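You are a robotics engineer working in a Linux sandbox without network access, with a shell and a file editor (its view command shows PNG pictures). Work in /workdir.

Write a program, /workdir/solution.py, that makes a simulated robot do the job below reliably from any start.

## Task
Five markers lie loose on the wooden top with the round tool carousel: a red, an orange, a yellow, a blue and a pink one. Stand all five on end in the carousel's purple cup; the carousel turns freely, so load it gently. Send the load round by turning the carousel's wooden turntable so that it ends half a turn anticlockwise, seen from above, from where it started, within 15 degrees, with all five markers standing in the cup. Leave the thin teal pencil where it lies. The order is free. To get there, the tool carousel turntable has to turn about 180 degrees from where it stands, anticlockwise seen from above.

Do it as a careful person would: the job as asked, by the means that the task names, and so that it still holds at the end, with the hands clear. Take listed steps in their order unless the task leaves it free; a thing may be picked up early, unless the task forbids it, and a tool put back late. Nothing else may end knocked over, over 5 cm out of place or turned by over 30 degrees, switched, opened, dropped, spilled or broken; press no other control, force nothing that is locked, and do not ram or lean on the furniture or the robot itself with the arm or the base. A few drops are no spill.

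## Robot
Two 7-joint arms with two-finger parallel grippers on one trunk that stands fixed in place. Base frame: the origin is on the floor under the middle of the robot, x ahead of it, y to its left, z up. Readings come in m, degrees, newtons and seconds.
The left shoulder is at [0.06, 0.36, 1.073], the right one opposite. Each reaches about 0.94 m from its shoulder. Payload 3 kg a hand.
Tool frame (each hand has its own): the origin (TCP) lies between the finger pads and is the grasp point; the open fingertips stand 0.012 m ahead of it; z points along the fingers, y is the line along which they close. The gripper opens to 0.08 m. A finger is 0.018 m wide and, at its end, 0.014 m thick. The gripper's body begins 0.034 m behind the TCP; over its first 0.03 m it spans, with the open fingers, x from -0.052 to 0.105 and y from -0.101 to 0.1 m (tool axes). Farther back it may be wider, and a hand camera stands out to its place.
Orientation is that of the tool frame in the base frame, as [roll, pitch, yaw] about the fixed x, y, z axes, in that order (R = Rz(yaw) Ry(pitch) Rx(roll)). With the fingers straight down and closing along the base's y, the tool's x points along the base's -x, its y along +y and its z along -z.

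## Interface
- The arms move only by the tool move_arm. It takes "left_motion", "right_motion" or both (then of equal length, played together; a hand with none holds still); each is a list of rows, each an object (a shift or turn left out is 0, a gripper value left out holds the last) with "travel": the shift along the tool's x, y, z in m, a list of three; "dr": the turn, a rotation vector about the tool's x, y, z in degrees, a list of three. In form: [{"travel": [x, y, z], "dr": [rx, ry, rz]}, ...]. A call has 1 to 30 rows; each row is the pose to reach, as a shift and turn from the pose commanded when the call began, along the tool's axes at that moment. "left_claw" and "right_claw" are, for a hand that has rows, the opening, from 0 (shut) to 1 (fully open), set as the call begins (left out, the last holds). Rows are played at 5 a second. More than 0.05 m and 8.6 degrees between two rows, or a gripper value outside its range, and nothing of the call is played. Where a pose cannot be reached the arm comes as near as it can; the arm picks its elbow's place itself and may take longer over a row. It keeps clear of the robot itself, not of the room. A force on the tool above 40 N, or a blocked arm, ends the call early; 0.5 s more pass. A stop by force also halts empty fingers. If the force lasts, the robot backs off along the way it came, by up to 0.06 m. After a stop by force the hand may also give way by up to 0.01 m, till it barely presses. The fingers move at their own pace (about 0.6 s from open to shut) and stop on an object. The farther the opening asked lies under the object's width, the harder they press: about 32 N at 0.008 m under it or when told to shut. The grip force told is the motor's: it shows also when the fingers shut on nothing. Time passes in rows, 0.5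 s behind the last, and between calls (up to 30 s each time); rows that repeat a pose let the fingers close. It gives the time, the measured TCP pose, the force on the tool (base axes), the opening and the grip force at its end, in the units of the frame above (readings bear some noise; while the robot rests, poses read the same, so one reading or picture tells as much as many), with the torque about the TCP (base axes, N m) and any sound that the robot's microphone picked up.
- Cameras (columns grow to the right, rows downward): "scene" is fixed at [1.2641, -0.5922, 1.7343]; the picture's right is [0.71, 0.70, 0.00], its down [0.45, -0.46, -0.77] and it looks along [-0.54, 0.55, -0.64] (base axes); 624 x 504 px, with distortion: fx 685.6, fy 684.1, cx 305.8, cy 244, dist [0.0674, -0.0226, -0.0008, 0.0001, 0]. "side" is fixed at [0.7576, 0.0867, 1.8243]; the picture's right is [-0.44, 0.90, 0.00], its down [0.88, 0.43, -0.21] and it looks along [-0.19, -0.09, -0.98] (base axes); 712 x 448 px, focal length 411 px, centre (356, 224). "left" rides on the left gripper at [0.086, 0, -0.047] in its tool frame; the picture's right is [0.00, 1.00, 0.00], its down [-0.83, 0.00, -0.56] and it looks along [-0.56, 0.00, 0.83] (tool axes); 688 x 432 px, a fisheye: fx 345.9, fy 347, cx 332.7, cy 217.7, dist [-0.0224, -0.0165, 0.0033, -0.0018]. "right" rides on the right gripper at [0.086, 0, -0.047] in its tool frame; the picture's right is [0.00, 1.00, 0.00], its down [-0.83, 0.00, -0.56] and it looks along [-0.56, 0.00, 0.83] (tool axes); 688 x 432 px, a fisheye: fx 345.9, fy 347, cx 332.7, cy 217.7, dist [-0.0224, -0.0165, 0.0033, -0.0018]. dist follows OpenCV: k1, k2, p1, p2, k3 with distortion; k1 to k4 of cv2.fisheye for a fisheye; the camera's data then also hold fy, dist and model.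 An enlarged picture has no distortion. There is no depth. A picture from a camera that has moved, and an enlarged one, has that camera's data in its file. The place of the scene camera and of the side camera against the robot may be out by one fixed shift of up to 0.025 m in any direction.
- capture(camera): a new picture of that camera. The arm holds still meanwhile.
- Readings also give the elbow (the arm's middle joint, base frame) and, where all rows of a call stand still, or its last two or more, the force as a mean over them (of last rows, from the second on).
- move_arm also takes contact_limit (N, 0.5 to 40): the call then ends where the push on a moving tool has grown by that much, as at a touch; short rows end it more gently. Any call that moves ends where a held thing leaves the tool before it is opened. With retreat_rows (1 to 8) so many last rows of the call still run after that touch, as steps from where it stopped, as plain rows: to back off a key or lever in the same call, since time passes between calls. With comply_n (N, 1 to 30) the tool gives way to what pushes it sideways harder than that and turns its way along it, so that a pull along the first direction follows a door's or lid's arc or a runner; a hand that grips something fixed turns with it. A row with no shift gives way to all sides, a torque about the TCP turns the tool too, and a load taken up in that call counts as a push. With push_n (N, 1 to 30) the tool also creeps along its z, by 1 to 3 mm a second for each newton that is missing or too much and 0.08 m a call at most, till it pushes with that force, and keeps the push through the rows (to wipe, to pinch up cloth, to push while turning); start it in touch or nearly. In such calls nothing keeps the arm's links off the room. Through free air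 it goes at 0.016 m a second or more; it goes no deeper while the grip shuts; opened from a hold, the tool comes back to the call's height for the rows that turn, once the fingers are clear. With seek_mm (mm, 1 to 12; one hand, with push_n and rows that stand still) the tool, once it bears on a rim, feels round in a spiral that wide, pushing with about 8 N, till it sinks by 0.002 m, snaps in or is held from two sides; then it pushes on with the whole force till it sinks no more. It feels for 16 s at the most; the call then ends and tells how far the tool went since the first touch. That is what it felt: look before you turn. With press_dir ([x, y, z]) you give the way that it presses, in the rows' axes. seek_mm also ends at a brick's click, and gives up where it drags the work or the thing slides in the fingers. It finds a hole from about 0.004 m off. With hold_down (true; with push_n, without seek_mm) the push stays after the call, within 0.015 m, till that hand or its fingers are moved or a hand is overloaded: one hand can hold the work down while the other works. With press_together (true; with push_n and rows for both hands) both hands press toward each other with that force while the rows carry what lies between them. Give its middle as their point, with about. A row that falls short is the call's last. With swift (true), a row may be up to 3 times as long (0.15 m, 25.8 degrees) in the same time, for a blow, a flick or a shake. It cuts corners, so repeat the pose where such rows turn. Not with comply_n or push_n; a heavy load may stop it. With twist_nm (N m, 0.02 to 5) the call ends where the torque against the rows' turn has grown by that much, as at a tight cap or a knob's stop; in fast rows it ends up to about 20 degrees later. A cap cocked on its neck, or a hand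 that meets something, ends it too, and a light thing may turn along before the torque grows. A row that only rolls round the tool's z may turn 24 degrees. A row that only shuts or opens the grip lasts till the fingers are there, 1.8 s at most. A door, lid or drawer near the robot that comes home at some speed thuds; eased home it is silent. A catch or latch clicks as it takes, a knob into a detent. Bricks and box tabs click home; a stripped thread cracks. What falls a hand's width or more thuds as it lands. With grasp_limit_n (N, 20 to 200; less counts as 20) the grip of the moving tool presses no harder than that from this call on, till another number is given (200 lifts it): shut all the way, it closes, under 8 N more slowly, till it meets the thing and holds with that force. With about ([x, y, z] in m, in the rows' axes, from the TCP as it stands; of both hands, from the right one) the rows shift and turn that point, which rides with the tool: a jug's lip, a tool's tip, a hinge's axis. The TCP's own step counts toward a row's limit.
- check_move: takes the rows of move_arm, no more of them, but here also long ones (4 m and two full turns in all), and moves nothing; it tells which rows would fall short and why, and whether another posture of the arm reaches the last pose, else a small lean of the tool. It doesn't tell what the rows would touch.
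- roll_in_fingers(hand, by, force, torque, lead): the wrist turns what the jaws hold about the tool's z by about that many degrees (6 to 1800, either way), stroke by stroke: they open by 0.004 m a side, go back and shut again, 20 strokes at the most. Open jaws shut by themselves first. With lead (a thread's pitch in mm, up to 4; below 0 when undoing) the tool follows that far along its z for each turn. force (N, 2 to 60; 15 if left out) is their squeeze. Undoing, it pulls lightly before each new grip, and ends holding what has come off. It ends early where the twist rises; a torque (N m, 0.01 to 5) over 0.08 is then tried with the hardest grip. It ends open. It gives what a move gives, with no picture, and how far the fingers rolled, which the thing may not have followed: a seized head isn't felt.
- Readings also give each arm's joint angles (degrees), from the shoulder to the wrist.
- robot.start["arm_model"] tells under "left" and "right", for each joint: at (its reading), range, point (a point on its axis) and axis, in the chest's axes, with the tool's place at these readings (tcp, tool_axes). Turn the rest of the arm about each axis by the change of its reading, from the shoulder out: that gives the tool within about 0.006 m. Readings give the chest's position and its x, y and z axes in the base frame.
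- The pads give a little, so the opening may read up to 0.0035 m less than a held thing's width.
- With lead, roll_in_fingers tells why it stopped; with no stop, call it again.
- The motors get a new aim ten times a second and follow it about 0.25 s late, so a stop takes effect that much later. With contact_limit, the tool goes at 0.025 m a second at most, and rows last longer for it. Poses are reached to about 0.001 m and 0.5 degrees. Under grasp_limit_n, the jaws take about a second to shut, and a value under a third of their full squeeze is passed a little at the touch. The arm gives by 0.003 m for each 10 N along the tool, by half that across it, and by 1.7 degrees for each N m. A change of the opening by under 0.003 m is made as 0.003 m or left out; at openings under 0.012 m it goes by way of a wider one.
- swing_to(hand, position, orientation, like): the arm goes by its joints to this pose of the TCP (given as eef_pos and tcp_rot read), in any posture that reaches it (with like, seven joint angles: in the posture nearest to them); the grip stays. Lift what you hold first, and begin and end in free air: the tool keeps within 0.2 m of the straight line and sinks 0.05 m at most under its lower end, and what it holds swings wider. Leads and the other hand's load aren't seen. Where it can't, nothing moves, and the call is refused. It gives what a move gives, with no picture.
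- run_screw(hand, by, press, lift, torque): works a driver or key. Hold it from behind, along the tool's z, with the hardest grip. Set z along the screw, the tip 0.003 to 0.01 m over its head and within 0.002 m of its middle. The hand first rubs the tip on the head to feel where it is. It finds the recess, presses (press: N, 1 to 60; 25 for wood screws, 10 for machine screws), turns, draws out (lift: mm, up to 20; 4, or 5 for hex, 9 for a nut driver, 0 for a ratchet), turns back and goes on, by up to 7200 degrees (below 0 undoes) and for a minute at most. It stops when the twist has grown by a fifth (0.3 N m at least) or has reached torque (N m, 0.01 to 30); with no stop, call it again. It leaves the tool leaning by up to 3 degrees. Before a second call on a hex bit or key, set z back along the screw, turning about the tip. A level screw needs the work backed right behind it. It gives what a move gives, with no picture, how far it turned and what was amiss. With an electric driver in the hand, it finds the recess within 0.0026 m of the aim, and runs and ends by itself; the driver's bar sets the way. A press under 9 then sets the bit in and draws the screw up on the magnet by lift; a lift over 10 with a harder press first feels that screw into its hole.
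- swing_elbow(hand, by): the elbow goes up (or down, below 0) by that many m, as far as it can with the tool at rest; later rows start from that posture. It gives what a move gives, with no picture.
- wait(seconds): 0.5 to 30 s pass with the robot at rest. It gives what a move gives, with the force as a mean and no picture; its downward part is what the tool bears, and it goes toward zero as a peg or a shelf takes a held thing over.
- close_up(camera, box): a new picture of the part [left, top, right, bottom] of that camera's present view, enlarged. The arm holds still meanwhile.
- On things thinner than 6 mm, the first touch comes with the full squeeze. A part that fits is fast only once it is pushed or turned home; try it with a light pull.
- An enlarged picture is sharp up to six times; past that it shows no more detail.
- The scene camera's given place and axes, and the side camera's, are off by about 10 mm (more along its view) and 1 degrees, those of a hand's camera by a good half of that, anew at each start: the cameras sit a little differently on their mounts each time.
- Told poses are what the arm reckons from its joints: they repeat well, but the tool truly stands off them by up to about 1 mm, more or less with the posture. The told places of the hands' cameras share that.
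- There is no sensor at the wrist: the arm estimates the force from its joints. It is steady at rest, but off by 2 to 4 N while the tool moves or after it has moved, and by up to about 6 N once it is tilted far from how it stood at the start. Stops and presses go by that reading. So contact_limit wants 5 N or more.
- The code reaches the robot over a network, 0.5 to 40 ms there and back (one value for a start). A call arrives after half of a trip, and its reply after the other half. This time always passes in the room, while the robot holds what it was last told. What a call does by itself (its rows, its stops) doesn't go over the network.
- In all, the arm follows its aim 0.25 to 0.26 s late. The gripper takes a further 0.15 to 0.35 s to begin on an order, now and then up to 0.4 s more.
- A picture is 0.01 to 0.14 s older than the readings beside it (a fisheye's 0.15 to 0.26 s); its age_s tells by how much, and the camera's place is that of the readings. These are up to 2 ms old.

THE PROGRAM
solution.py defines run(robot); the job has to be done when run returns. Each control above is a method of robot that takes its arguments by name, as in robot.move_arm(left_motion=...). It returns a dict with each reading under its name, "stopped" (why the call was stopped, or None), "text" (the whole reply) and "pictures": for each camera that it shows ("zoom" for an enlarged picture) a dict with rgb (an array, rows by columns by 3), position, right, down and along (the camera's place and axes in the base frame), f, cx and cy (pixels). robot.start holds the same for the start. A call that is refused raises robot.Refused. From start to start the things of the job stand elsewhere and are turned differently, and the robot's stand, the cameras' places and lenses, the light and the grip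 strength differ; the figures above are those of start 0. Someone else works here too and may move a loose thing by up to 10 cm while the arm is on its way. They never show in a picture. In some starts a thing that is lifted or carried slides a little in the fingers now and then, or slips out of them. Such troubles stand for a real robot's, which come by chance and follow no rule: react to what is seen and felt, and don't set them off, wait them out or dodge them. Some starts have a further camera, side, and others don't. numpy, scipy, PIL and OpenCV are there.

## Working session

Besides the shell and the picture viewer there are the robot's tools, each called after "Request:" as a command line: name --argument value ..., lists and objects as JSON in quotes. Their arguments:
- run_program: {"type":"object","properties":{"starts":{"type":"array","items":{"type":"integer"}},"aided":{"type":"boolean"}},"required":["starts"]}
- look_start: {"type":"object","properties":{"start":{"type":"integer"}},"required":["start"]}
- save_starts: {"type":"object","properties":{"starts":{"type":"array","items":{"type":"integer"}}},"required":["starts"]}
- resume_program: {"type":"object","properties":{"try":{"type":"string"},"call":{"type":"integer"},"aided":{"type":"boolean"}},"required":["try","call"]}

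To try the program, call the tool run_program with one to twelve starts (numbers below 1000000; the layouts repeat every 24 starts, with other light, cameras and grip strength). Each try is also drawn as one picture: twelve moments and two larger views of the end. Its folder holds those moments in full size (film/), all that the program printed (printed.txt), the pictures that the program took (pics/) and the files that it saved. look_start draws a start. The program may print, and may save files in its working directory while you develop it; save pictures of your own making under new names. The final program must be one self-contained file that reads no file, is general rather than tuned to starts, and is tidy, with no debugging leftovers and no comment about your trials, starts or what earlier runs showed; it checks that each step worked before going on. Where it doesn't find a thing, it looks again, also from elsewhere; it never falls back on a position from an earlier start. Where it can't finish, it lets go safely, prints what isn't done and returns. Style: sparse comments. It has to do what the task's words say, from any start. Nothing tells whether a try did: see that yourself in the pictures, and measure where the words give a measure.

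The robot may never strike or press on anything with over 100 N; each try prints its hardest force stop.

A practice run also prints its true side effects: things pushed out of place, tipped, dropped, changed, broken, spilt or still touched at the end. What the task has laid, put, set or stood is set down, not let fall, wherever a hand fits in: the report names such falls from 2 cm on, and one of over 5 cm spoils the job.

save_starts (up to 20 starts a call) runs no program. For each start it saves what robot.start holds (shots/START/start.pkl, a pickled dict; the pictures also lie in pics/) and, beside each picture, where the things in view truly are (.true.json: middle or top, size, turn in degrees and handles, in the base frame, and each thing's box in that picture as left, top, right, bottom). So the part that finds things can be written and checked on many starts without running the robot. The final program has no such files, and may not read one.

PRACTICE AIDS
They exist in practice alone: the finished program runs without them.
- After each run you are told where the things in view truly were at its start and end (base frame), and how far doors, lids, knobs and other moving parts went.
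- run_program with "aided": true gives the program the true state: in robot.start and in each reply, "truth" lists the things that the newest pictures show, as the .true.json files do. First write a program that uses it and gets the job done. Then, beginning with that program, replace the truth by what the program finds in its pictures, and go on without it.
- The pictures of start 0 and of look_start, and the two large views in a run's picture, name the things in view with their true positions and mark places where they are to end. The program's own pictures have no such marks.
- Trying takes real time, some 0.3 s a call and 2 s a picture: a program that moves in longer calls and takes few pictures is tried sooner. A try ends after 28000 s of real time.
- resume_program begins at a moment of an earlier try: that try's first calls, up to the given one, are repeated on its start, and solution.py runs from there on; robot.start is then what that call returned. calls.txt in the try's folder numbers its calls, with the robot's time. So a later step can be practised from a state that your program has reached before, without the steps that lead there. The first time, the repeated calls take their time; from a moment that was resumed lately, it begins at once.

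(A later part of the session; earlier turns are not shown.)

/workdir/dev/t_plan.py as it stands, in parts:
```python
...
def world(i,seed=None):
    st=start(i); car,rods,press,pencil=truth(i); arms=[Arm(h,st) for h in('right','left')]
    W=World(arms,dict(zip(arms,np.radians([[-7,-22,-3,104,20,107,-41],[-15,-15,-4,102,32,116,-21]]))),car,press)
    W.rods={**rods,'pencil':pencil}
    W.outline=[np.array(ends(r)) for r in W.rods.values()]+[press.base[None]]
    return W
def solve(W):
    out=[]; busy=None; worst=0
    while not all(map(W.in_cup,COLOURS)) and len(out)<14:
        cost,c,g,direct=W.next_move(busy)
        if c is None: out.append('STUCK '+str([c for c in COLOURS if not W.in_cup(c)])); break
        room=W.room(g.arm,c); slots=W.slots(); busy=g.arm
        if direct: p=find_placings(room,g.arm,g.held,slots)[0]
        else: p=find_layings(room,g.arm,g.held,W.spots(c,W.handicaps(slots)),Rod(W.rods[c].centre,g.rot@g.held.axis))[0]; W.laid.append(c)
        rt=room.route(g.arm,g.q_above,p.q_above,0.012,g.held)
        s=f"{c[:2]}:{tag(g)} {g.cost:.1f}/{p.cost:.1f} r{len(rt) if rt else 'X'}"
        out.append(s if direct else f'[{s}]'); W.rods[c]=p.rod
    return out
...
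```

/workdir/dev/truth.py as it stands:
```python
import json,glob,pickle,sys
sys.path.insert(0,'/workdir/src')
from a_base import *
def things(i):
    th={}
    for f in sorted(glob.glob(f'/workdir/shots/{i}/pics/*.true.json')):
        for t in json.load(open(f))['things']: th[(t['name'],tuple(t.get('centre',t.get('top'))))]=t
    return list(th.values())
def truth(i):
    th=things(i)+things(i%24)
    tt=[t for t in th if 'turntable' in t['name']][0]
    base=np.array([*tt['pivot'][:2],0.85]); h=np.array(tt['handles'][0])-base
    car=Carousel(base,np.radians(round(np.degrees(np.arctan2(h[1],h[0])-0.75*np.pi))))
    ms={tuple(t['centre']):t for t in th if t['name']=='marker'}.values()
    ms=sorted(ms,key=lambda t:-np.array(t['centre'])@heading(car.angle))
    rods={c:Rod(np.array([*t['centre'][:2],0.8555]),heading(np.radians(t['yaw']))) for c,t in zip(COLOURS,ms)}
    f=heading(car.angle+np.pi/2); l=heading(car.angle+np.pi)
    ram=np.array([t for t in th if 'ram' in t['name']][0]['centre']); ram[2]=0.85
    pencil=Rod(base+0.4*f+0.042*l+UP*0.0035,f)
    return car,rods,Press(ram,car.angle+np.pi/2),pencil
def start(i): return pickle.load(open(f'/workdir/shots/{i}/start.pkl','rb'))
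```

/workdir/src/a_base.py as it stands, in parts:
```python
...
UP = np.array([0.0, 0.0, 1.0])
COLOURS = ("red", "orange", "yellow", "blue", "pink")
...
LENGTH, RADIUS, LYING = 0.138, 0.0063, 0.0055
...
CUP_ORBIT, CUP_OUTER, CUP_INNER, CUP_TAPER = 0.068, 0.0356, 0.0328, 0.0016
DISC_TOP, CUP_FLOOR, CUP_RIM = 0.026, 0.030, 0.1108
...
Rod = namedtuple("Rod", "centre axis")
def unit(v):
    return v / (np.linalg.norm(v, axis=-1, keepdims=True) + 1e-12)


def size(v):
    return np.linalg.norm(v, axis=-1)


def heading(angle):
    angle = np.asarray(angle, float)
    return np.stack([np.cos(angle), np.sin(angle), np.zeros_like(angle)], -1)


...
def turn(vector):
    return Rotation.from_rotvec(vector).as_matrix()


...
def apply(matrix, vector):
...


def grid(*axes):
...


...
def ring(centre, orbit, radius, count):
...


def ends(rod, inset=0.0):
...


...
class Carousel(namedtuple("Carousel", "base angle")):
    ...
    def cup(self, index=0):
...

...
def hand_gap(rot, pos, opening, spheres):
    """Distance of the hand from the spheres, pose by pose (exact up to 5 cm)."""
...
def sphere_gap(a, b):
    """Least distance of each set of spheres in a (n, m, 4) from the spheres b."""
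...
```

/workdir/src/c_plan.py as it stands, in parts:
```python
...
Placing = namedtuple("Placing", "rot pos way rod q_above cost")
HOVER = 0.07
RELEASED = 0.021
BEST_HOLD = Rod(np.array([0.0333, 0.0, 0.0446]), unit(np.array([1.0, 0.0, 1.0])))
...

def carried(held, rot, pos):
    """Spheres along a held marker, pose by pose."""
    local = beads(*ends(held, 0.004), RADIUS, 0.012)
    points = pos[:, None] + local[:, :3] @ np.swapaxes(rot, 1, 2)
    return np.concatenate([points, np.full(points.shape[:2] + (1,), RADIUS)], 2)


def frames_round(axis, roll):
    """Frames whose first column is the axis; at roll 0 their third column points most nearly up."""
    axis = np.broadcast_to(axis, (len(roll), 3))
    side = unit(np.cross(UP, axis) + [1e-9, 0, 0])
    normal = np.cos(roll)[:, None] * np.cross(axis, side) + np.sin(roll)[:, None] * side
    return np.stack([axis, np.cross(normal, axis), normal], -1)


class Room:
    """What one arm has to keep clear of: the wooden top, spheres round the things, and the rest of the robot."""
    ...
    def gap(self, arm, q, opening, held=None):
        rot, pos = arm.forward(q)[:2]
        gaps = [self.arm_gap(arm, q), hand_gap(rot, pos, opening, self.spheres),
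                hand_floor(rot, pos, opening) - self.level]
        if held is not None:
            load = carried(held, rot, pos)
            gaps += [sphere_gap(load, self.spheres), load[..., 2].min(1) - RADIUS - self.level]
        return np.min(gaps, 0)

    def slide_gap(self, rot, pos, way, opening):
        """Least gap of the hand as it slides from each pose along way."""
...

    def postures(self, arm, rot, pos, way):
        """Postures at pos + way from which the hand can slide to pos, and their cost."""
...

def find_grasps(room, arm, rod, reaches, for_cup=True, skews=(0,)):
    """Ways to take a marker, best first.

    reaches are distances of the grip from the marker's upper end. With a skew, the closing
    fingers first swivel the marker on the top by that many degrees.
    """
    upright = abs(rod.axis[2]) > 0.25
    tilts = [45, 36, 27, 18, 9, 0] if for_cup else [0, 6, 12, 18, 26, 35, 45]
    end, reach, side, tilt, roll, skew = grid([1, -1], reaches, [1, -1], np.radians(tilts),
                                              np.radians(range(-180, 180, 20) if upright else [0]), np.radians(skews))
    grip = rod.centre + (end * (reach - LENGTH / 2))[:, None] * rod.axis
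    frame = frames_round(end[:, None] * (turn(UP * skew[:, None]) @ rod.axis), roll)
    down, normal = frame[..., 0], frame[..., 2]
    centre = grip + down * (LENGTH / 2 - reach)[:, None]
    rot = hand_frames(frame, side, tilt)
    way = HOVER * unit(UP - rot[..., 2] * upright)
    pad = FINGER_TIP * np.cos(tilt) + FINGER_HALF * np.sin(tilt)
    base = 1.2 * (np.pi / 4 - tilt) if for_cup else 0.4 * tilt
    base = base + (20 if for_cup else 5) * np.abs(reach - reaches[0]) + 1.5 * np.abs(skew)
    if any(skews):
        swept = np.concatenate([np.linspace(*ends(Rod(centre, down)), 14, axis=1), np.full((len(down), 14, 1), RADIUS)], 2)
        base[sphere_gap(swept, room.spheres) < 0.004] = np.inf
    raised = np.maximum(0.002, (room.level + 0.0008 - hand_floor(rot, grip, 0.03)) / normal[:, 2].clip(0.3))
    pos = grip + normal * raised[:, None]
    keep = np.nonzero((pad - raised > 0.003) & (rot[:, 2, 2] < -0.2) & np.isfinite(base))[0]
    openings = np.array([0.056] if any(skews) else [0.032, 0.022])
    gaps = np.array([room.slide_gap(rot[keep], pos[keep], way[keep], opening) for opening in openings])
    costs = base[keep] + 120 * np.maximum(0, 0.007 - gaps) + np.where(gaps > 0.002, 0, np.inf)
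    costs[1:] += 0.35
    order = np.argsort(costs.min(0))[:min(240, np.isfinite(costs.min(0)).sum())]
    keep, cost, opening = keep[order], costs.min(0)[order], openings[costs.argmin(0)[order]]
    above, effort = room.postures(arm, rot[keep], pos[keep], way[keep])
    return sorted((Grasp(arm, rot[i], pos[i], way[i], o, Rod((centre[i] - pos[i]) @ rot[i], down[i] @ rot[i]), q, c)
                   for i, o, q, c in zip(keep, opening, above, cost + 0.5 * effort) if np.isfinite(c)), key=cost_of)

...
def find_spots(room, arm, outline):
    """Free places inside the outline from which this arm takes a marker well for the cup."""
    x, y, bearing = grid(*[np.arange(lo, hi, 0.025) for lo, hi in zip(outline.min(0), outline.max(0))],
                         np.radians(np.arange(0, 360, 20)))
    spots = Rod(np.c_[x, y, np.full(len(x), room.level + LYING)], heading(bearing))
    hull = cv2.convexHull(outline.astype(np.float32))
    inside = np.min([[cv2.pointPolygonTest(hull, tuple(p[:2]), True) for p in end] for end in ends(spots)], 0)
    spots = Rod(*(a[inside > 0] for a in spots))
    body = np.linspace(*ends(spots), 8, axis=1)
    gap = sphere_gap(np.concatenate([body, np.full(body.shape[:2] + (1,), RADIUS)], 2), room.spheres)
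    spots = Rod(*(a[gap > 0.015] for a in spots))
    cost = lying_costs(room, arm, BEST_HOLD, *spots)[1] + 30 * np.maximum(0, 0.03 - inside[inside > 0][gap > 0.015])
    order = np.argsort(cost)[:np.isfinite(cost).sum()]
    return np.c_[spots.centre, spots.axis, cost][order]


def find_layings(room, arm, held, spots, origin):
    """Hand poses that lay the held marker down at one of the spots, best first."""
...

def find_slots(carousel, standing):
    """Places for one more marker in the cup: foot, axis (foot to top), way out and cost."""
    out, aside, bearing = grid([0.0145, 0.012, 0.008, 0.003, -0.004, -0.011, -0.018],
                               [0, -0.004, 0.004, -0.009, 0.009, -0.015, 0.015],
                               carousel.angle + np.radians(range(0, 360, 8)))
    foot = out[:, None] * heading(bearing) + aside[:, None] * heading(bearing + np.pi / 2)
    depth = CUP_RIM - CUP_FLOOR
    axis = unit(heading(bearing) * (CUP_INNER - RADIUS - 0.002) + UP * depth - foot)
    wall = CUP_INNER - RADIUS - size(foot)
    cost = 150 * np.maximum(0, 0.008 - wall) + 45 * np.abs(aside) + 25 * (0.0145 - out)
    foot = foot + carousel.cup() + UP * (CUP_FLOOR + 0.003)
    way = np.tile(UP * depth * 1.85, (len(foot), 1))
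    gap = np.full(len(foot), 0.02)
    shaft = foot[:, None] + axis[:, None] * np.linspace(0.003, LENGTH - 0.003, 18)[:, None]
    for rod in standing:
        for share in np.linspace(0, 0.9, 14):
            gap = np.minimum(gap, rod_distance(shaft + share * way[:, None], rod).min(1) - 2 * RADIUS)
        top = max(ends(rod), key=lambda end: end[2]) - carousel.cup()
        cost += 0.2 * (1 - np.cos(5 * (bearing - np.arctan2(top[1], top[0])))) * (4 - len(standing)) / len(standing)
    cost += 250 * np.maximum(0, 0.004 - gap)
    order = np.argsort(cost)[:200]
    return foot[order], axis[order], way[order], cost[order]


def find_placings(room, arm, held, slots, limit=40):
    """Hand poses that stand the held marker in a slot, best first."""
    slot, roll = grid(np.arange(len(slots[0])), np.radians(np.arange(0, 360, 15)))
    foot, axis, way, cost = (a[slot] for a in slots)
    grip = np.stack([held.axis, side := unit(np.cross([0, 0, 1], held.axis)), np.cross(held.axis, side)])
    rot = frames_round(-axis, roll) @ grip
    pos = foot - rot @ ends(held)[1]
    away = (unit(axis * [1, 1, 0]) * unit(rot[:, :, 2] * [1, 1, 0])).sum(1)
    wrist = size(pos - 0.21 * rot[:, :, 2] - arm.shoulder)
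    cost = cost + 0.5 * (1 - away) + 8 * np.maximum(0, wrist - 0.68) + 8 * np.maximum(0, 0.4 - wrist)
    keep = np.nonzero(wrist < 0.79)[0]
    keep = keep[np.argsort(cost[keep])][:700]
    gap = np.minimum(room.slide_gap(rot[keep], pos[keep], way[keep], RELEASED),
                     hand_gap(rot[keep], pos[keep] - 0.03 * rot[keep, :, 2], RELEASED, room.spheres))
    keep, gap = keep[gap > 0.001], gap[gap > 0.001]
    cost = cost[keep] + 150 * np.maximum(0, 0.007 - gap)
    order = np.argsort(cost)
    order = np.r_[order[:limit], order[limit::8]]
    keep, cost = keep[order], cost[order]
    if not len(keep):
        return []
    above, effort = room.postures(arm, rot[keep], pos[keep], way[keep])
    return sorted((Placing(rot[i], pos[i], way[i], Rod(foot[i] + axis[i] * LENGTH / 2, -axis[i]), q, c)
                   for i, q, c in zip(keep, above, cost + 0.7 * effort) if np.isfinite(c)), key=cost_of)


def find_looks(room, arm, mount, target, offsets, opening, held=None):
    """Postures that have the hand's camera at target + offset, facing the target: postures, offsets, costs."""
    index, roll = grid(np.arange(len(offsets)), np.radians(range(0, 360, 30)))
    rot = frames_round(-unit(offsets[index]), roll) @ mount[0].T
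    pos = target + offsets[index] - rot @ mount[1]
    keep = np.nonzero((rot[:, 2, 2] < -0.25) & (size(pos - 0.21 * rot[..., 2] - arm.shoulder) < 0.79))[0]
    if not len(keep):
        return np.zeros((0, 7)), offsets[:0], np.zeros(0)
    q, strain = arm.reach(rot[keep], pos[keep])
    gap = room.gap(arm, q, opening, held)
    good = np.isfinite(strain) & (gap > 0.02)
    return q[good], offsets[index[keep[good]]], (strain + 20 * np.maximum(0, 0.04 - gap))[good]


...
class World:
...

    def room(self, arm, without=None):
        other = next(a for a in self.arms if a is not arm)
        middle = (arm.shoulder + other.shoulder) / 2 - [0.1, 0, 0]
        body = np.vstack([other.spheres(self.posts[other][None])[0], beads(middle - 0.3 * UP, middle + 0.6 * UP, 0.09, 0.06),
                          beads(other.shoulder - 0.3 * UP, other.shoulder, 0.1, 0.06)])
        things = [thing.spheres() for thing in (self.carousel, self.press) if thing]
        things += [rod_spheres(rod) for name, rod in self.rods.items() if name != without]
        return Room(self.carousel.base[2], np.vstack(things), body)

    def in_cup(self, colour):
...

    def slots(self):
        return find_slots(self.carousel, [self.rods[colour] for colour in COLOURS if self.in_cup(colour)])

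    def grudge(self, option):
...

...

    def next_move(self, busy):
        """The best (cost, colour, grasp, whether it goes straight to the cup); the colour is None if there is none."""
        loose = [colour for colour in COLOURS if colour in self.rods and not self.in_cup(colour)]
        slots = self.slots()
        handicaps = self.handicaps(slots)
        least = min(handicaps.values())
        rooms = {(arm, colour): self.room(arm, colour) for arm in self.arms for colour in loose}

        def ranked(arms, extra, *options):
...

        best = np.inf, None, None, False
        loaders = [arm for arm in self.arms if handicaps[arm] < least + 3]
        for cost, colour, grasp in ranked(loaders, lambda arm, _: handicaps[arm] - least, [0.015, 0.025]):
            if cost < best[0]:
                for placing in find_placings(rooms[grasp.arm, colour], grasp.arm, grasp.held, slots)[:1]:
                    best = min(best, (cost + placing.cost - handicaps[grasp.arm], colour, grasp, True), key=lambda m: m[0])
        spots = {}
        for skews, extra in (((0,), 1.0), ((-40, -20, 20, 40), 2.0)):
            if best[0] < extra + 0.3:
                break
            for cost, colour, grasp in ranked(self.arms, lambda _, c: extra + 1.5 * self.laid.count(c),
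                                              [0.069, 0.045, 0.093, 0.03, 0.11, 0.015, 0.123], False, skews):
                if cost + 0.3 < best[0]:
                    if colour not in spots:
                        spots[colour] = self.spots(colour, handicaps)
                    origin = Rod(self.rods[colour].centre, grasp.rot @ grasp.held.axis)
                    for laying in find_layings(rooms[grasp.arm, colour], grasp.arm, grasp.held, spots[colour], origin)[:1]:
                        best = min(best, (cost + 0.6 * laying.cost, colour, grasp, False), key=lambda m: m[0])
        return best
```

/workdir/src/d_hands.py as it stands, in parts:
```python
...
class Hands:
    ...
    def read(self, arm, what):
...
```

```bash
cd /workdir && export OMP_NUM_THREADS=1 OPENBLAS_NUM_THREADS=1 && python3 - <<'EOF'
p='src/c_plan.py'; s=open(p).read()
s=s.replace('''    order = np.argsort(cost)[:200]
    return foot[order]''','''    order = np.argsort(cost)
    order = np.r_[order[:120], order[120:1000:5]]
    return foot[order]''')
a=s.index('def find_placings'); b=s.index('def find_looks')
s=s[:a]+'''def find_placings(room, arm, held, slots):
    """Hand poses that stand the held marker in a slot, best first."""
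    slot, roll = grid(np.arange(len(slots[0])), np.radians(np.arange(0, 360, 15)))
    foot, axis, way, cost = (a[slot] for a in slots)
    side = unit(np.cross([0, 0, 1], held.axis))
    rot = frames_round(-axis, roll) @ np.stack([held.axis, side, np.cross(held.axis, side)])
    pos = foot - rot @ ends(held)[1]
    wrist = size(pos - 0.21 * rot[:, :, 2] - arm.shoulder)
    cost = cost + 6 * np.maximum(0, wrist - 0.7) + 6 * np.maximum(0, 0.4 - wrist)
    order = np.argsort(np.where(wrist < 0.795, cost, np.inf))[:(wrist < 0.795).sum()]
    found = []
    for keep in np.array_split(order, len(order) // 500 + 1):
        if not len(keep) or (found and cost[keep[0]] > found[0].cost - 0.15):
            break
        gap = np.minimum(room.slide_gap(rot[keep], pos[keep], way[keep], RELEASED),
                         hand_gap(rot[keep], pos[keep] - 0.03 * rot[keep, :, 2], RELEASED, room.spheres))
        cost[keep] += np.where(gap > 0.001, 130 * np.maximum(0, 0.007 - gap), np.inf)
        keep = keep[np.argsort(cost[keep])][:(gap > 0.001).sum()]
        keep = np.r_[keep[:30], keep[30::6]]
        above, effort = room.postures(arm, rot[keep], pos[keep], way[keep])
        found += [Placing(rot[i], pos[i], way[i], Rod(foot[i] + axis[i] * LENGTH / 2, -axis[i]), q, c)
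                  for i, q, c in zip(keep, above, cost[keep] + 0.7 * effort) if np.isfinite(c)]
        found.sort(key=cost_of)
    return found


'''+s[b:]
s=s.replace('''    base = base + (20 if for_cup else 5) * np.abs(reach - reaches[0]) + 1.5 * np.abs(skew)
    if any(skews):
        swept = np.concatenate([np.linspace(*ends(Rod(centre, down)), 14, axis=1), np.full((len(down), 14, 1), RADIUS)], 2)
        base[sphere_gap(swept, room.spheres) < 0.004] = np.inf
''','''    base = base + (20 if for_cup else 5) * np.abs(reach - reaches[0])
    for share in (0.0, 0.3, 0.6) if swivel else ():
        axis = apply(turn(UP * -share * skew[:, None]), down)
        swept = Rod(grip + axis * (LENGTH / 2 - reach)[:, None], axis)
        base[sphere_gap(rods_spheres(swept), room.spheres) < 0.004] = np.inf
''').replace("for_cup=True, skews=(0,)):","for_cup=True, swivel=0):").replace("With a skew, the closing","With a swivel, the closing").replace("first swivel the marker","first turn the marker")
s=s.replace('''    end, reach, side, tilt, roll, skew = grid([1, -1], reaches, [1, -1], np.radians(tilts),
                                              np.radians(range(-180, 180, 20) if upright else [0]), np.radians(skews))
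''','''    rolls = range(-180, 180, 20) if upright else [0]
    end, reach, side, tilt, roll, skew = grid([1, -1], reaches, [1, -1], *map(np.radians, (tilts, rolls, sorted({-swivel, swivel}))))
''')
s=s.replace('''    keep = np.nonzero((pad - raised > 0.003) & (rot[:, 2, 2] < -0.2) & np.isfinite(base))[0]
    openings = np.array([0.056] if any(skews) else [0.032, 0.022])
''','''    near = size(pos - 0.21 * rot[..., 2] - arm.shoulder) < 0.81
    keep = np.nonzero((pad - raised > 0.003) & (rot[:, 2, 2] < -0.2) & near & np.isfinite(base))[0]
    openings = np.array([0.032 + 0.0008 * swivel] if swivel else [0.032, 0.022])
''')
s=s.replace('''def carried(''','''def rods_spheres(rods):
    points = np.linspace(*ends(rods), 12, axis=1)
    return np.concatenate([points, np.full(points.shape[:2] + (1,), RADIUS)], 2)


def carried(''')
a=s.index('def carried'); b=s.index('def frames_round')
s=s[:a]+s[b:]
s=s.replace("load = carried(held, rot, pos)","load = rods_spheres(Rod(pos + rot @ held.centre, rot @ held.axis))")
s=s.replace('''    body = np.linspace(*ends(spots), 8, axis=1)
    gap = sphere_gap(np.concatenate([body, np.full(body.shape[:2] + (1,), RADIUS)], 2), room.spheres)
''','''    gap = sphere_gap(rods_spheres(spots), room.spheres)
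''').replace("points = np.linspace(*ends(rods), 12, axis=1)","points = np.linspace(*ends(rods, 0.004), 12, axis=1)")
s=s.replace("for skews, extra in (((0,), 1.0), ((-40, -20, 20, 40), 2.0)):","for swivel, extra in ((0, 1.0), (20, 1.8), (40, 2.3), (60, 3.0)):").replace("False, skews)","False, swivel)")
open(p,'w').write(s)
EOF
cd dev; cat > t_h.py <<'EOF'
from t_plan import *
for i in (0,2,10,11):
    W=world(i); W.rods={}; car=W.carousel
    for a in W.arms:
      for held,name in ((BEST_HOLD,'B45'),):
        out=[]
        for b in np.radians(range(0,360,24)):
            rs=[]
            for k in range(5):
                h=heading(b+k*2*np.pi/5); f=car.cup()+h*0.0145+UP*(CUP_FLOOR+(0.003 if k==0 else 0)); ax=unit(h*(0.01 if k==0 else 0.012)+UP*0.08); rs.append(Rod(f+ax*LENGTH/2,ax))
            W.rods=dict(zip(COLOURS,rs[1:]))
            slot=(ends(rs[0])[0][None],rs[0].axis[None],UP[None]*0.15,np.zeros(1))
            ps=find_placings(W.room(a),a,held,slot)
            out.append(f'{ps[0].cost:.1f}' if ps else ' X ')
        print(i,a.name[0],name,' '.join(out))
EOF
python3 t_h.py;  (python3 t_plan.py 2 3 14 > a.txt & python3 t_plan.py 11 19 22 > b.txt; wait; cat a.txt b.txt)
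```

```text
0 r B45 0.3  X   X   X   X   X  0.9  X  0.9 0.4 0.1 0.1 0.0 0.0 0.1
0 l B45  X  1.3 0.9  X   X   X   X   X  0.8 0.8 0.8  X   X   X   X 
2 r B45  X   X   X   X   X   X  0.8  X  0.6 0.3 0.1 0.1 0.0 0.0 0.2
2 l B45  X   X   X   X   X   X   X  0.6 0.6 0.7 0.7  X   X   X   X 
10 r B45 0.1 0.2 0.5  X   X   X  2.0  X   X   X   X  0.6 0.3 0.0 0.0
10 l B45 0.2 0.2 0.4  X   X   X   X   X  0.9  X   X   X   X   X  0.4
11 r B45  X   X   X   X   X   X   X  0.5 0.2 0.4  X   X   X   X   X 
11 l B45  X   X   X   X  1.0 0.4 0.2 0.1 0.4 0.8  X   X   X   X   X 
2 20s re:rB9 0.9/0.0 r3 bl:lA9 0.9/0.1 rX pi:lA9 1.1/1.0 r2 [or:rB45S 1.6/2.2 r1] or:rB45 0.1/0.4 r2 [ye:rB45S 1.1/0.8 r1] ye:rB45 0.1/0.7 r3
3 14s re:rB36 0.4/0.0 r2 or:rA18 0.6/0.0 r2 bl:rB18 1.2/0.1 r2 [pi:rA18 0.5/0.5 r2] pi:rB45 0.1/0.6 r3 STUCK ['yellow']
14 26s re:rB36 0.2/0.0 r1 or:rB45 0.3/0.0 r3 bl:lA18 0.6/0.1 r5 [pi:lA0 0.1/0.4 r1] pi:rB45 0.1/0.0 r2 [ye:rA0 0.1/0.3 r1] ye:rB45 0.1/0.1 r2
11 18s or:lB45 0.1/0.1 r1 bl:rB45 0.0/0.6 r3 re:lB36 0.2/1.1 r5 ye:lB36 0.2/3.8 r3 [pi:rA0 0.0/0.2 r1] pi:rB45 0.0/4.0 r5
19 30s or:rB9 0.9/0.0 r2 re:rB0 1.0/0.1 r2 pi:rB0 1.2/0.1 r5 [ye:rA6 0.4/0.5 r1] ye:rB45 0.1/0.0 r2 [bl:rB6 0.2/0.6 r3] bl:rB45 0.1/2.4 r3
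22 14s re:lB45 0.0/0.0 r2 ye:lB45 0.1/0.1 r2 or:lB45 0.1/1.8 r5 bl:lB36 0.2/4.0 r3 [pi:rA0 0.0/0.2 r1] pi:lB45 0.1/5.2 r5
```

```bash
cd /workdir && export OMP_NUM_THREADS=1 OPENBLAS_NUM_THREADS=1 && python3 - <<'EOF'
p='src/c_plan.py'; s=open(p).read()
s=s.replace('''def find_slots(carousel, standing):
    """Places for one more marker in the cup: foot, axis (foot to top), way out and cost."""''','''def find_slots(carousel, standing, open_side):
    """Places for one more marker in the cup: foot, axis (foot to top), way out and cost.

    The five lean outward as a regular star, and the side that a hand gets at easily is filled last.
    """''')
s=s.replace('''    foot = foot + carousel.cup() + UP * (CUP_FLOOR + 0.003)
''','''    cost += (0.9, 0.9, 0.7, 0.3, 0.0)[len(standing)] * (1 + heading(bearing) @ open_side)
    foot = foot + carousel.cup() + UP * (CUP_FLOOR + 0.003)
''')
s=s.replace('''        return find_slots(self.carousel, [self.rods[colour] for colour in COLOURS if self.in_cup(colour)])
''','''        ways = [(arm.shoulder - self.carousel.cup()) * [1, 1, 0] for arm in self.arms]
        open_side = unit(unit(min(ways, key=size)) + 0.6 * heading(self.carousel.angle))
        return find_slots(self.carousel, [self.rods[colour] for colour in COLOURS if self.in_cup(colour)], open_side)
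''')
open(p,'w').write(s)
EOF
cd dev; sed -i 's|s=f"{c\[:2\]}:{tag(g)} {g.cost:.1f}/{p.cost:.1f} r|s=f"{c[:2]}:{tag(g)} {g.cost:.1f}/{p.cost:.1f}{chr(64)+str(round(np.degrees(np.arctan2(-p.rod.axis[1],-p.rod.axis[0]))%360)) if direct else str()} r|' t_plan.py; (python3 t_plan.py 0 1 2 3 4 5 6 7 8 9 10 11 > a.txt & python3 t_plan.py 12 13 14 15 16 17 18 19 20 21 22 23 > b.txt; wait; cat a.txt b.txt)
```

```text
0 18s re:rB18 0.6/0.0@54 r1 or:rB0 1.4/0.7@342 r2 ye:rA9 1.5/0.9@134 r3 bl:lA0 1.0/0.7@270 r3 [pi:lA18 0.5/0.5 r1] pi:lB45 0.1/0.6@236 r3
1 28s pi:lA18 0.7/0.1@54 r2 ye:rB9 1.0/0.7@342 r5 [or:rA6 0.1/0.7 r1] or:rB45 0.1/0.8@134 r3 re:rB9 0.8/0.7@206 r1 [bl:lA0 0.0/0.3 r1] bl:rB45 0.1/0.3@240 r2
2 8s re:rB9 0.9/0.1@46 r2 bl:lA9 0.9/0.6@118 r5 pi:lA9 1.1/0.7@334 r3 STUCK ['orange', 'yellow']
3 13s re:rB36 0.4/0.0@46 r2 or:rA9 0.8/0.7@334 r2 bl:rB18 1.2/0.8@118 r3 [pi:rA18 0.5/0.5 r2] pi:rB45 0.1/0.6@190 r2 STUCK ['yellow']
4 24s re:rA9 0.8/0.1@54 r2 or:rB0 1.3/0.6@342 r2 [bl:lB6 0.2/0.5 r1] bl:rB45 0.1/0.8@126 r5 ye:rA0 1.5/0.6@198 r5 [pi:lA12 0.2/0.4 r1] pi:rB45 0.1/0.1@270 r2
5 15s re:rB18 0.7/0.0@54 r2 pi:rB27 0.9/0.7@342 r2 [bl:lA0 0.0/0.4 r1] bl:rB45 0.1/0.8@126 r5 ye:rB0 1.3/0.6@198 r2 or:rB0 1.0/0.1@270 r5
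6 12s re:rB27 0.4/0.0@54 r1 or:rB9 0.8/0.7@342 r1 pi:rA9 0.8/1.1@134 r5 bl:lA9 0.8/0.7@270 r3 ye:lA0 1.4/0.5@160 r3
7 17s pi:rB9 0.9/0.1@54 r2 bl:rB18 1.0/0.7@342 r2 re:rB9 1.3/0.9@126 r2 or:rB0 1.0/0.6@198 r2 [ye:lA12 0.5/0.4 r1] ye:rB45 0.1/0.1@270 r2
8 11s or:rB45 0.1/0.0@54 r1 re:rB45 0.0/0.7@342 r1 ye:rA27 0.4/1.2@126 r5 bl:rB18 0.6/0.7@262 r3 pi:lA27 0.4/0.4@228 r5
9 15s pi:rB27 0.4/0.0@54 r2 bl:rB27 0.5/0.7@342 r1 ye:rA27 0.8/1.2@126 r5 re:rB36 0.8/0.8@262 r2 or:lA9 0.8/0.5@228 r3
10 18s or:rB45 0.0/0.0@54 r2 re:rB45 0.0/0.7@342 r1 ye:rB45 0.0/1.8@262 r3 bl:lB45 0.2/1.4@208 r5 pi:rA18 0.8/2.4@302 r5
11 15s bl:rB45 0.0/1.1@234 r3 or:lB45 0.1/1.8@162 r1 re:lB36 0.2/1.9@74 r5 ye:lB36 0.2/2.6@76 r3 [pi:rA0 0.0/0.2 r1] pi:lB45 0.1/2.0@122 r5
12 13s re:rB45 0.0/0.0@54 r5 or:rB9 0.8/0.6@342 r1 ye:rA9 0.8/1.3@134 r5 pi:rA9 0.9/0.7@206 r3 bl:rB0 1.3/0.3@240 r2
13 11s re:rB45 0.0/0.0@54 r1 or:rB18 0.6/0.6@342 r1 ye:rA9 0.8/1.0@134 r2 pi:rA9 0.9/0.7@270 r3 bl:lA0 1.0/0.4@236 r3
14 22s re:rB36 0.2/0.0@54 r1 or:rB45 0.3/0.6@342 r3 bl:lA18 0.6/0.6@126 r5 [pi:lA0 0.1/0.4 r1] pi:rB45 0.1/0.6@270 r3 [ye:rA0 0.1/0.4 r1] ye:lB45 0.1/0.6@236 r3
15 22s re:rB27 0.4/0.0@46 r1 ye:rB18 0.6/0.7@334 r1 [or:rB0 0.0/0.2 r1] or:rB45 0.1/0.9@126 r3 bl:rA0 1.0/0.7@198 r3 pi:rB0 1.0/0.3@232 r2
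16 14s re:rA18 0.6/0.1@46 r2 pi:rB9 0.9/0.7@334 r5 [or:rB12 0.2/0.3 r2] or:rB45 0.0/0.7@118 r3 ye:rA0 1.1/0.6@190 r5 bl:rB0 1.3/0.1@262 r3
17 19s re:rB27 0.4/0.0@54 r1 or:rB9 1.0/0.7@342 r1 [ye:rB0 0.1/0.3 r1] ye:rB45 0.1/0.8@134 r3 pi:lA9 0.8/0.7@270 r3 bl:lA0 1.0/0.4@168 r3
18 11s re:rB36 0.3/0.0@54 r3 or:rB45 0.2/0.6@342 r3 pi:rA18 0.7/1.2@126 r3 ye:rA9 0.8/0.6@198 r5 bl:rA0 1.2/0.1@270 r5
19 21s or:rB9 0.9/0.0@46 r2 re:rB0 1.0/0.7@334 r2 pi:rB0 1.2/1.2@126 r3 [ye:rA6 0.4/0.5 r1] ye:rB45 0.1/0.6@262 r2 [bl:rB6 0.2/1.1 r3] bl:lB45 0.3/0.5@228 r3
20 12s re:rB27 0.5/0.0@54 r1 or:rB18 0.6/0.7@342 r1 pi:rA18 0.7/1.1@126 r3 ye:rA9 0.9/0.6@198 r5 bl:rB9 0.9/0.1@270 r5
21 16s pi:rB45 0.0/0.0@54 r2 re:rB27 0.4/0.6@342 r1 bl:rA9 0.8/1.4@198 r5 ye:rB0 1.0/0.7@270 r3 or:rA18 0.6/1.7@96 r2
22 16s re:lB45 0.0/0.7@258 r2 ye:lB45 0.1/1.2@42 r3 or:lB45 0.1/1.2@186 r1 bl:lB36 0.2/0.8@114 r5 [pi:rA0 0.0/0.2 r1] pi:lB45 0.1/3.3@159 r3
23 23s pi:lB45 0.0/0.0@54 r1 or:rB45 0.1/0.7@342 r2 re:rB36 0.3/1.7@262 r3 ye:rA27 0.4/1.1@126 r2 bl:lA18 0.6/0.8@228 r2
```

```bash
cd /workdir && export OMP_NUM_THREADS=1 OPENBLAS_NUM_THREADS=1 && python3 - <<'EOF'
p='src/c_plan.py'; s=open(p).read()
a=s.index('    def next_move'); 
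s=s[:a]+'''    def awkward(self, colour):
        """Whether the marker would be hard to take once the cup is full."""
        load = ring(self.carousel.cup() + UP * (CUP_FLOOR + LENGTH - 0.008), CUP_INNER, 0.008, 12)
        rooms = {arm: self.room(arm, *COLOURS) for arm in self.arms}
        return not any(grasp.cost < 0.7 for arm, room in rooms.items() for grasp in find_grasps(
            Room(room.level, np.vstack([room.spheres, load]), room.body), arm, self.rods[colour], ANY_REACH, False))

    def next_move(self, busy):
        loose = [colour for colour in COLOURS if colour in self.rods and not self.in_cup(colour)]
        urgent = [colour for colour in loose if self.laid.count(colour) < 2 and self.awkward(colour)]
        return urgent and self.best_move(urgent, busy) or self.best_move(loose, busy)

    def best_move(self, colours, busy):
        """The easiest way to get one of these markers to the cup, straight or by laying it anew, or None."""
        slots = self.slots()
        handicaps = self.handicaps(slots)
        least = min(handicaps.values())
        rooms = {(arm, colour): self.room(arm, colour) for arm in self.arms for colour in colours}

        def ranked(arms, *options):
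            kinds = {}
            for arm, colour in itertools.product(arms, colours):
                for grasp in find_grasps(rooms[arm, colour], arm, self.rods[colour], *options):
                    lean = grasp.rot[:, 2] @ self.rods[colour].axis
                    move = Move(colour, grasp, False, grasp.cost + self.grudge(grasp) + 0.2 * (arm is not busy))
                    kinds.setdefault((arm, colour, grasp.held.axis[0] > 0, int(lean / 0.4), lean > 0), []).append(move)
            return sorted((min(kind, key=cost_of) for kind in kinds.values()), key=cost_of)[:20]

        best, spots = Move(None, None, False, np.inf), {}
        for move in ranked([arm for arm in self.arms if handicaps[arm] < least + 3], [0.015, 0.025]):
            arm, held = move.grasp.arm, move.grasp.held
            if move.cost + handicaps[arm] - least < best.cost:
                for placing in find_placings(rooms[arm, move.colour], arm, held, slots)[:1]:
                    best = min(best, move._replace(direct=True, cost=move.cost + placing.cost - least), key=cost_of)
        for swivel, extra in ((0, 1.0), (20, 1.8), (40, 2.3), (60, 3.0)):
            for colour, grasp, _, cost in ranked(self.arms, ANY_REACH, False, swivel) if extra + 0.3 < best.cost else ():
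                cost += extra + 1.5 * self.laid.count(colour)
                if cost + 0.3 < best.cost:
                    if colour not in spots:
                        spots[colour] = self.spots(colour, handicaps)
                    origin = Rod(self.rods[colour].centre, grasp.rot @ grasp.held.axis)
                    for laying in find_layings(rooms[grasp.arm, colour], grasp.arm, grasp.held, spots[colour], origin)[:1]:
                        best = min(best, Move(colour, grasp, False, cost + 0.6 * laying.cost), key=cost_of)
        return best if best.colour else None
'''
s=s.replace('''HOVER = 0.07
''','''Move = namedtuple("Move", "colour grasp direct cost")
ANY_REACH = (0.069, 0.045, 0.093, 0.03, 0.11, 0.015, 0.123)
HOVER = 0.07
''').replace("def room(self, arm, without=None):","def room(self, arm, *without):").replace("if name != without]","if name not in without]")
open(p,'w').write(s)
p='dev/t_plan.py'; s=open(p).read()
s=s.replace("cost,c,g,direct=W.next_move(busy)","c,g,direct,cost=W.next_move(busy) or (None,)*4")
open(p,'w').write(s)
EOF
cd dev; (python3 t_plan.py 0 2 4 7 > a.txt & python3 t_plan.py 3 14 19 16 > b.txt; wait; cat a.txt b.txt)
```

```text
0 21s re:rB18 0.6/0.0@54 r1 bl:lA0 1.0/0.7@126 r3 or:rB0 1.4/0.5@342 r2 ye:rA9 1.5/0.6@198 r3 [pi:lA18 0.5/0.5 r1] pi:rB45 0.1/0.1@270 r2
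2 22s re:rB9 0.9/0.1@46 r2 [or:rB45S 1.6/2.2 r1] or:rB45 0.1/0.7@334 r2 [ye:rB45S 1.2/1.0 r1] ye:rB45 0.1/0.6@118 r3 bl:lA9 0.9/0.6@190 r3 pi:lA9 1.1/0.5@300 r2
4 30s re:rA9 0.8/0.1@54 r2 or:rB0 1.3/0.6@342 r2 [bl:lB6 0.2/0.5 r1] bl:rB45 0.1/0.8@126 r5 ye:rA0 1.5/0.6@198 r5 [pi:lA12 0.2/0.4 r1] pi:rB45 0.1/0.1@270 r2
7 20s pi:rB9 0.9/0.1@54 r2 bl:rB18 1.0/0.7@342 r2 re:rB9 1.3/0.9@126 r2 or:rB0 1.0/0.6@198 r2 [ye:lA12 0.5/0.4 r1] ye:rB45 0.1/0.1@270 r2
3 23s re:rB36 0.4/0.0@46 r2 or:rA9 0.8/0.7@334 r2 bl:rB18 1.2/0.8@118 r3 [pi:rA18 0.5/0.5 r2] pi:rB45 0.1/0.6@190 r2 STUCK ['yellow']
14 23s re:rB36 0.2/0.0@54 r1 or:rB45 0.3/0.6@342 r3 bl:lA18 0.6/0.6@126 r5 [pi:lA0 0.1/0.4 r1] pi:rB45 0.1/0.6@270 r3 [ye:rA0 0.1/0.4 r1] ye:lB45 0.1/0.6@236 r3
19 25s or:rB9 0.9/0.0@46 r2 re:rB0 1.0/0.7@334 r2 pi:rB0 1.2/1.2@126 r3 [ye:rA6 0.4/0.5 r1] ye:rB45 0.1/0.6@262 r2 [bl:rB6 0.2/1.1 r3] bl:lB45 0.3/0.5@228 r3
16 19s re:rA18 0.6/0.1@46 r2 pi:rB9 0.9/0.7@334 r5 [or:rB12 0.2/0.3 r2] or:rB45 0.0/0.7@118 r3 ye:rA0 1.1/0.6@190 r5 bl:rB0 1.3/0.1@262 r3
```

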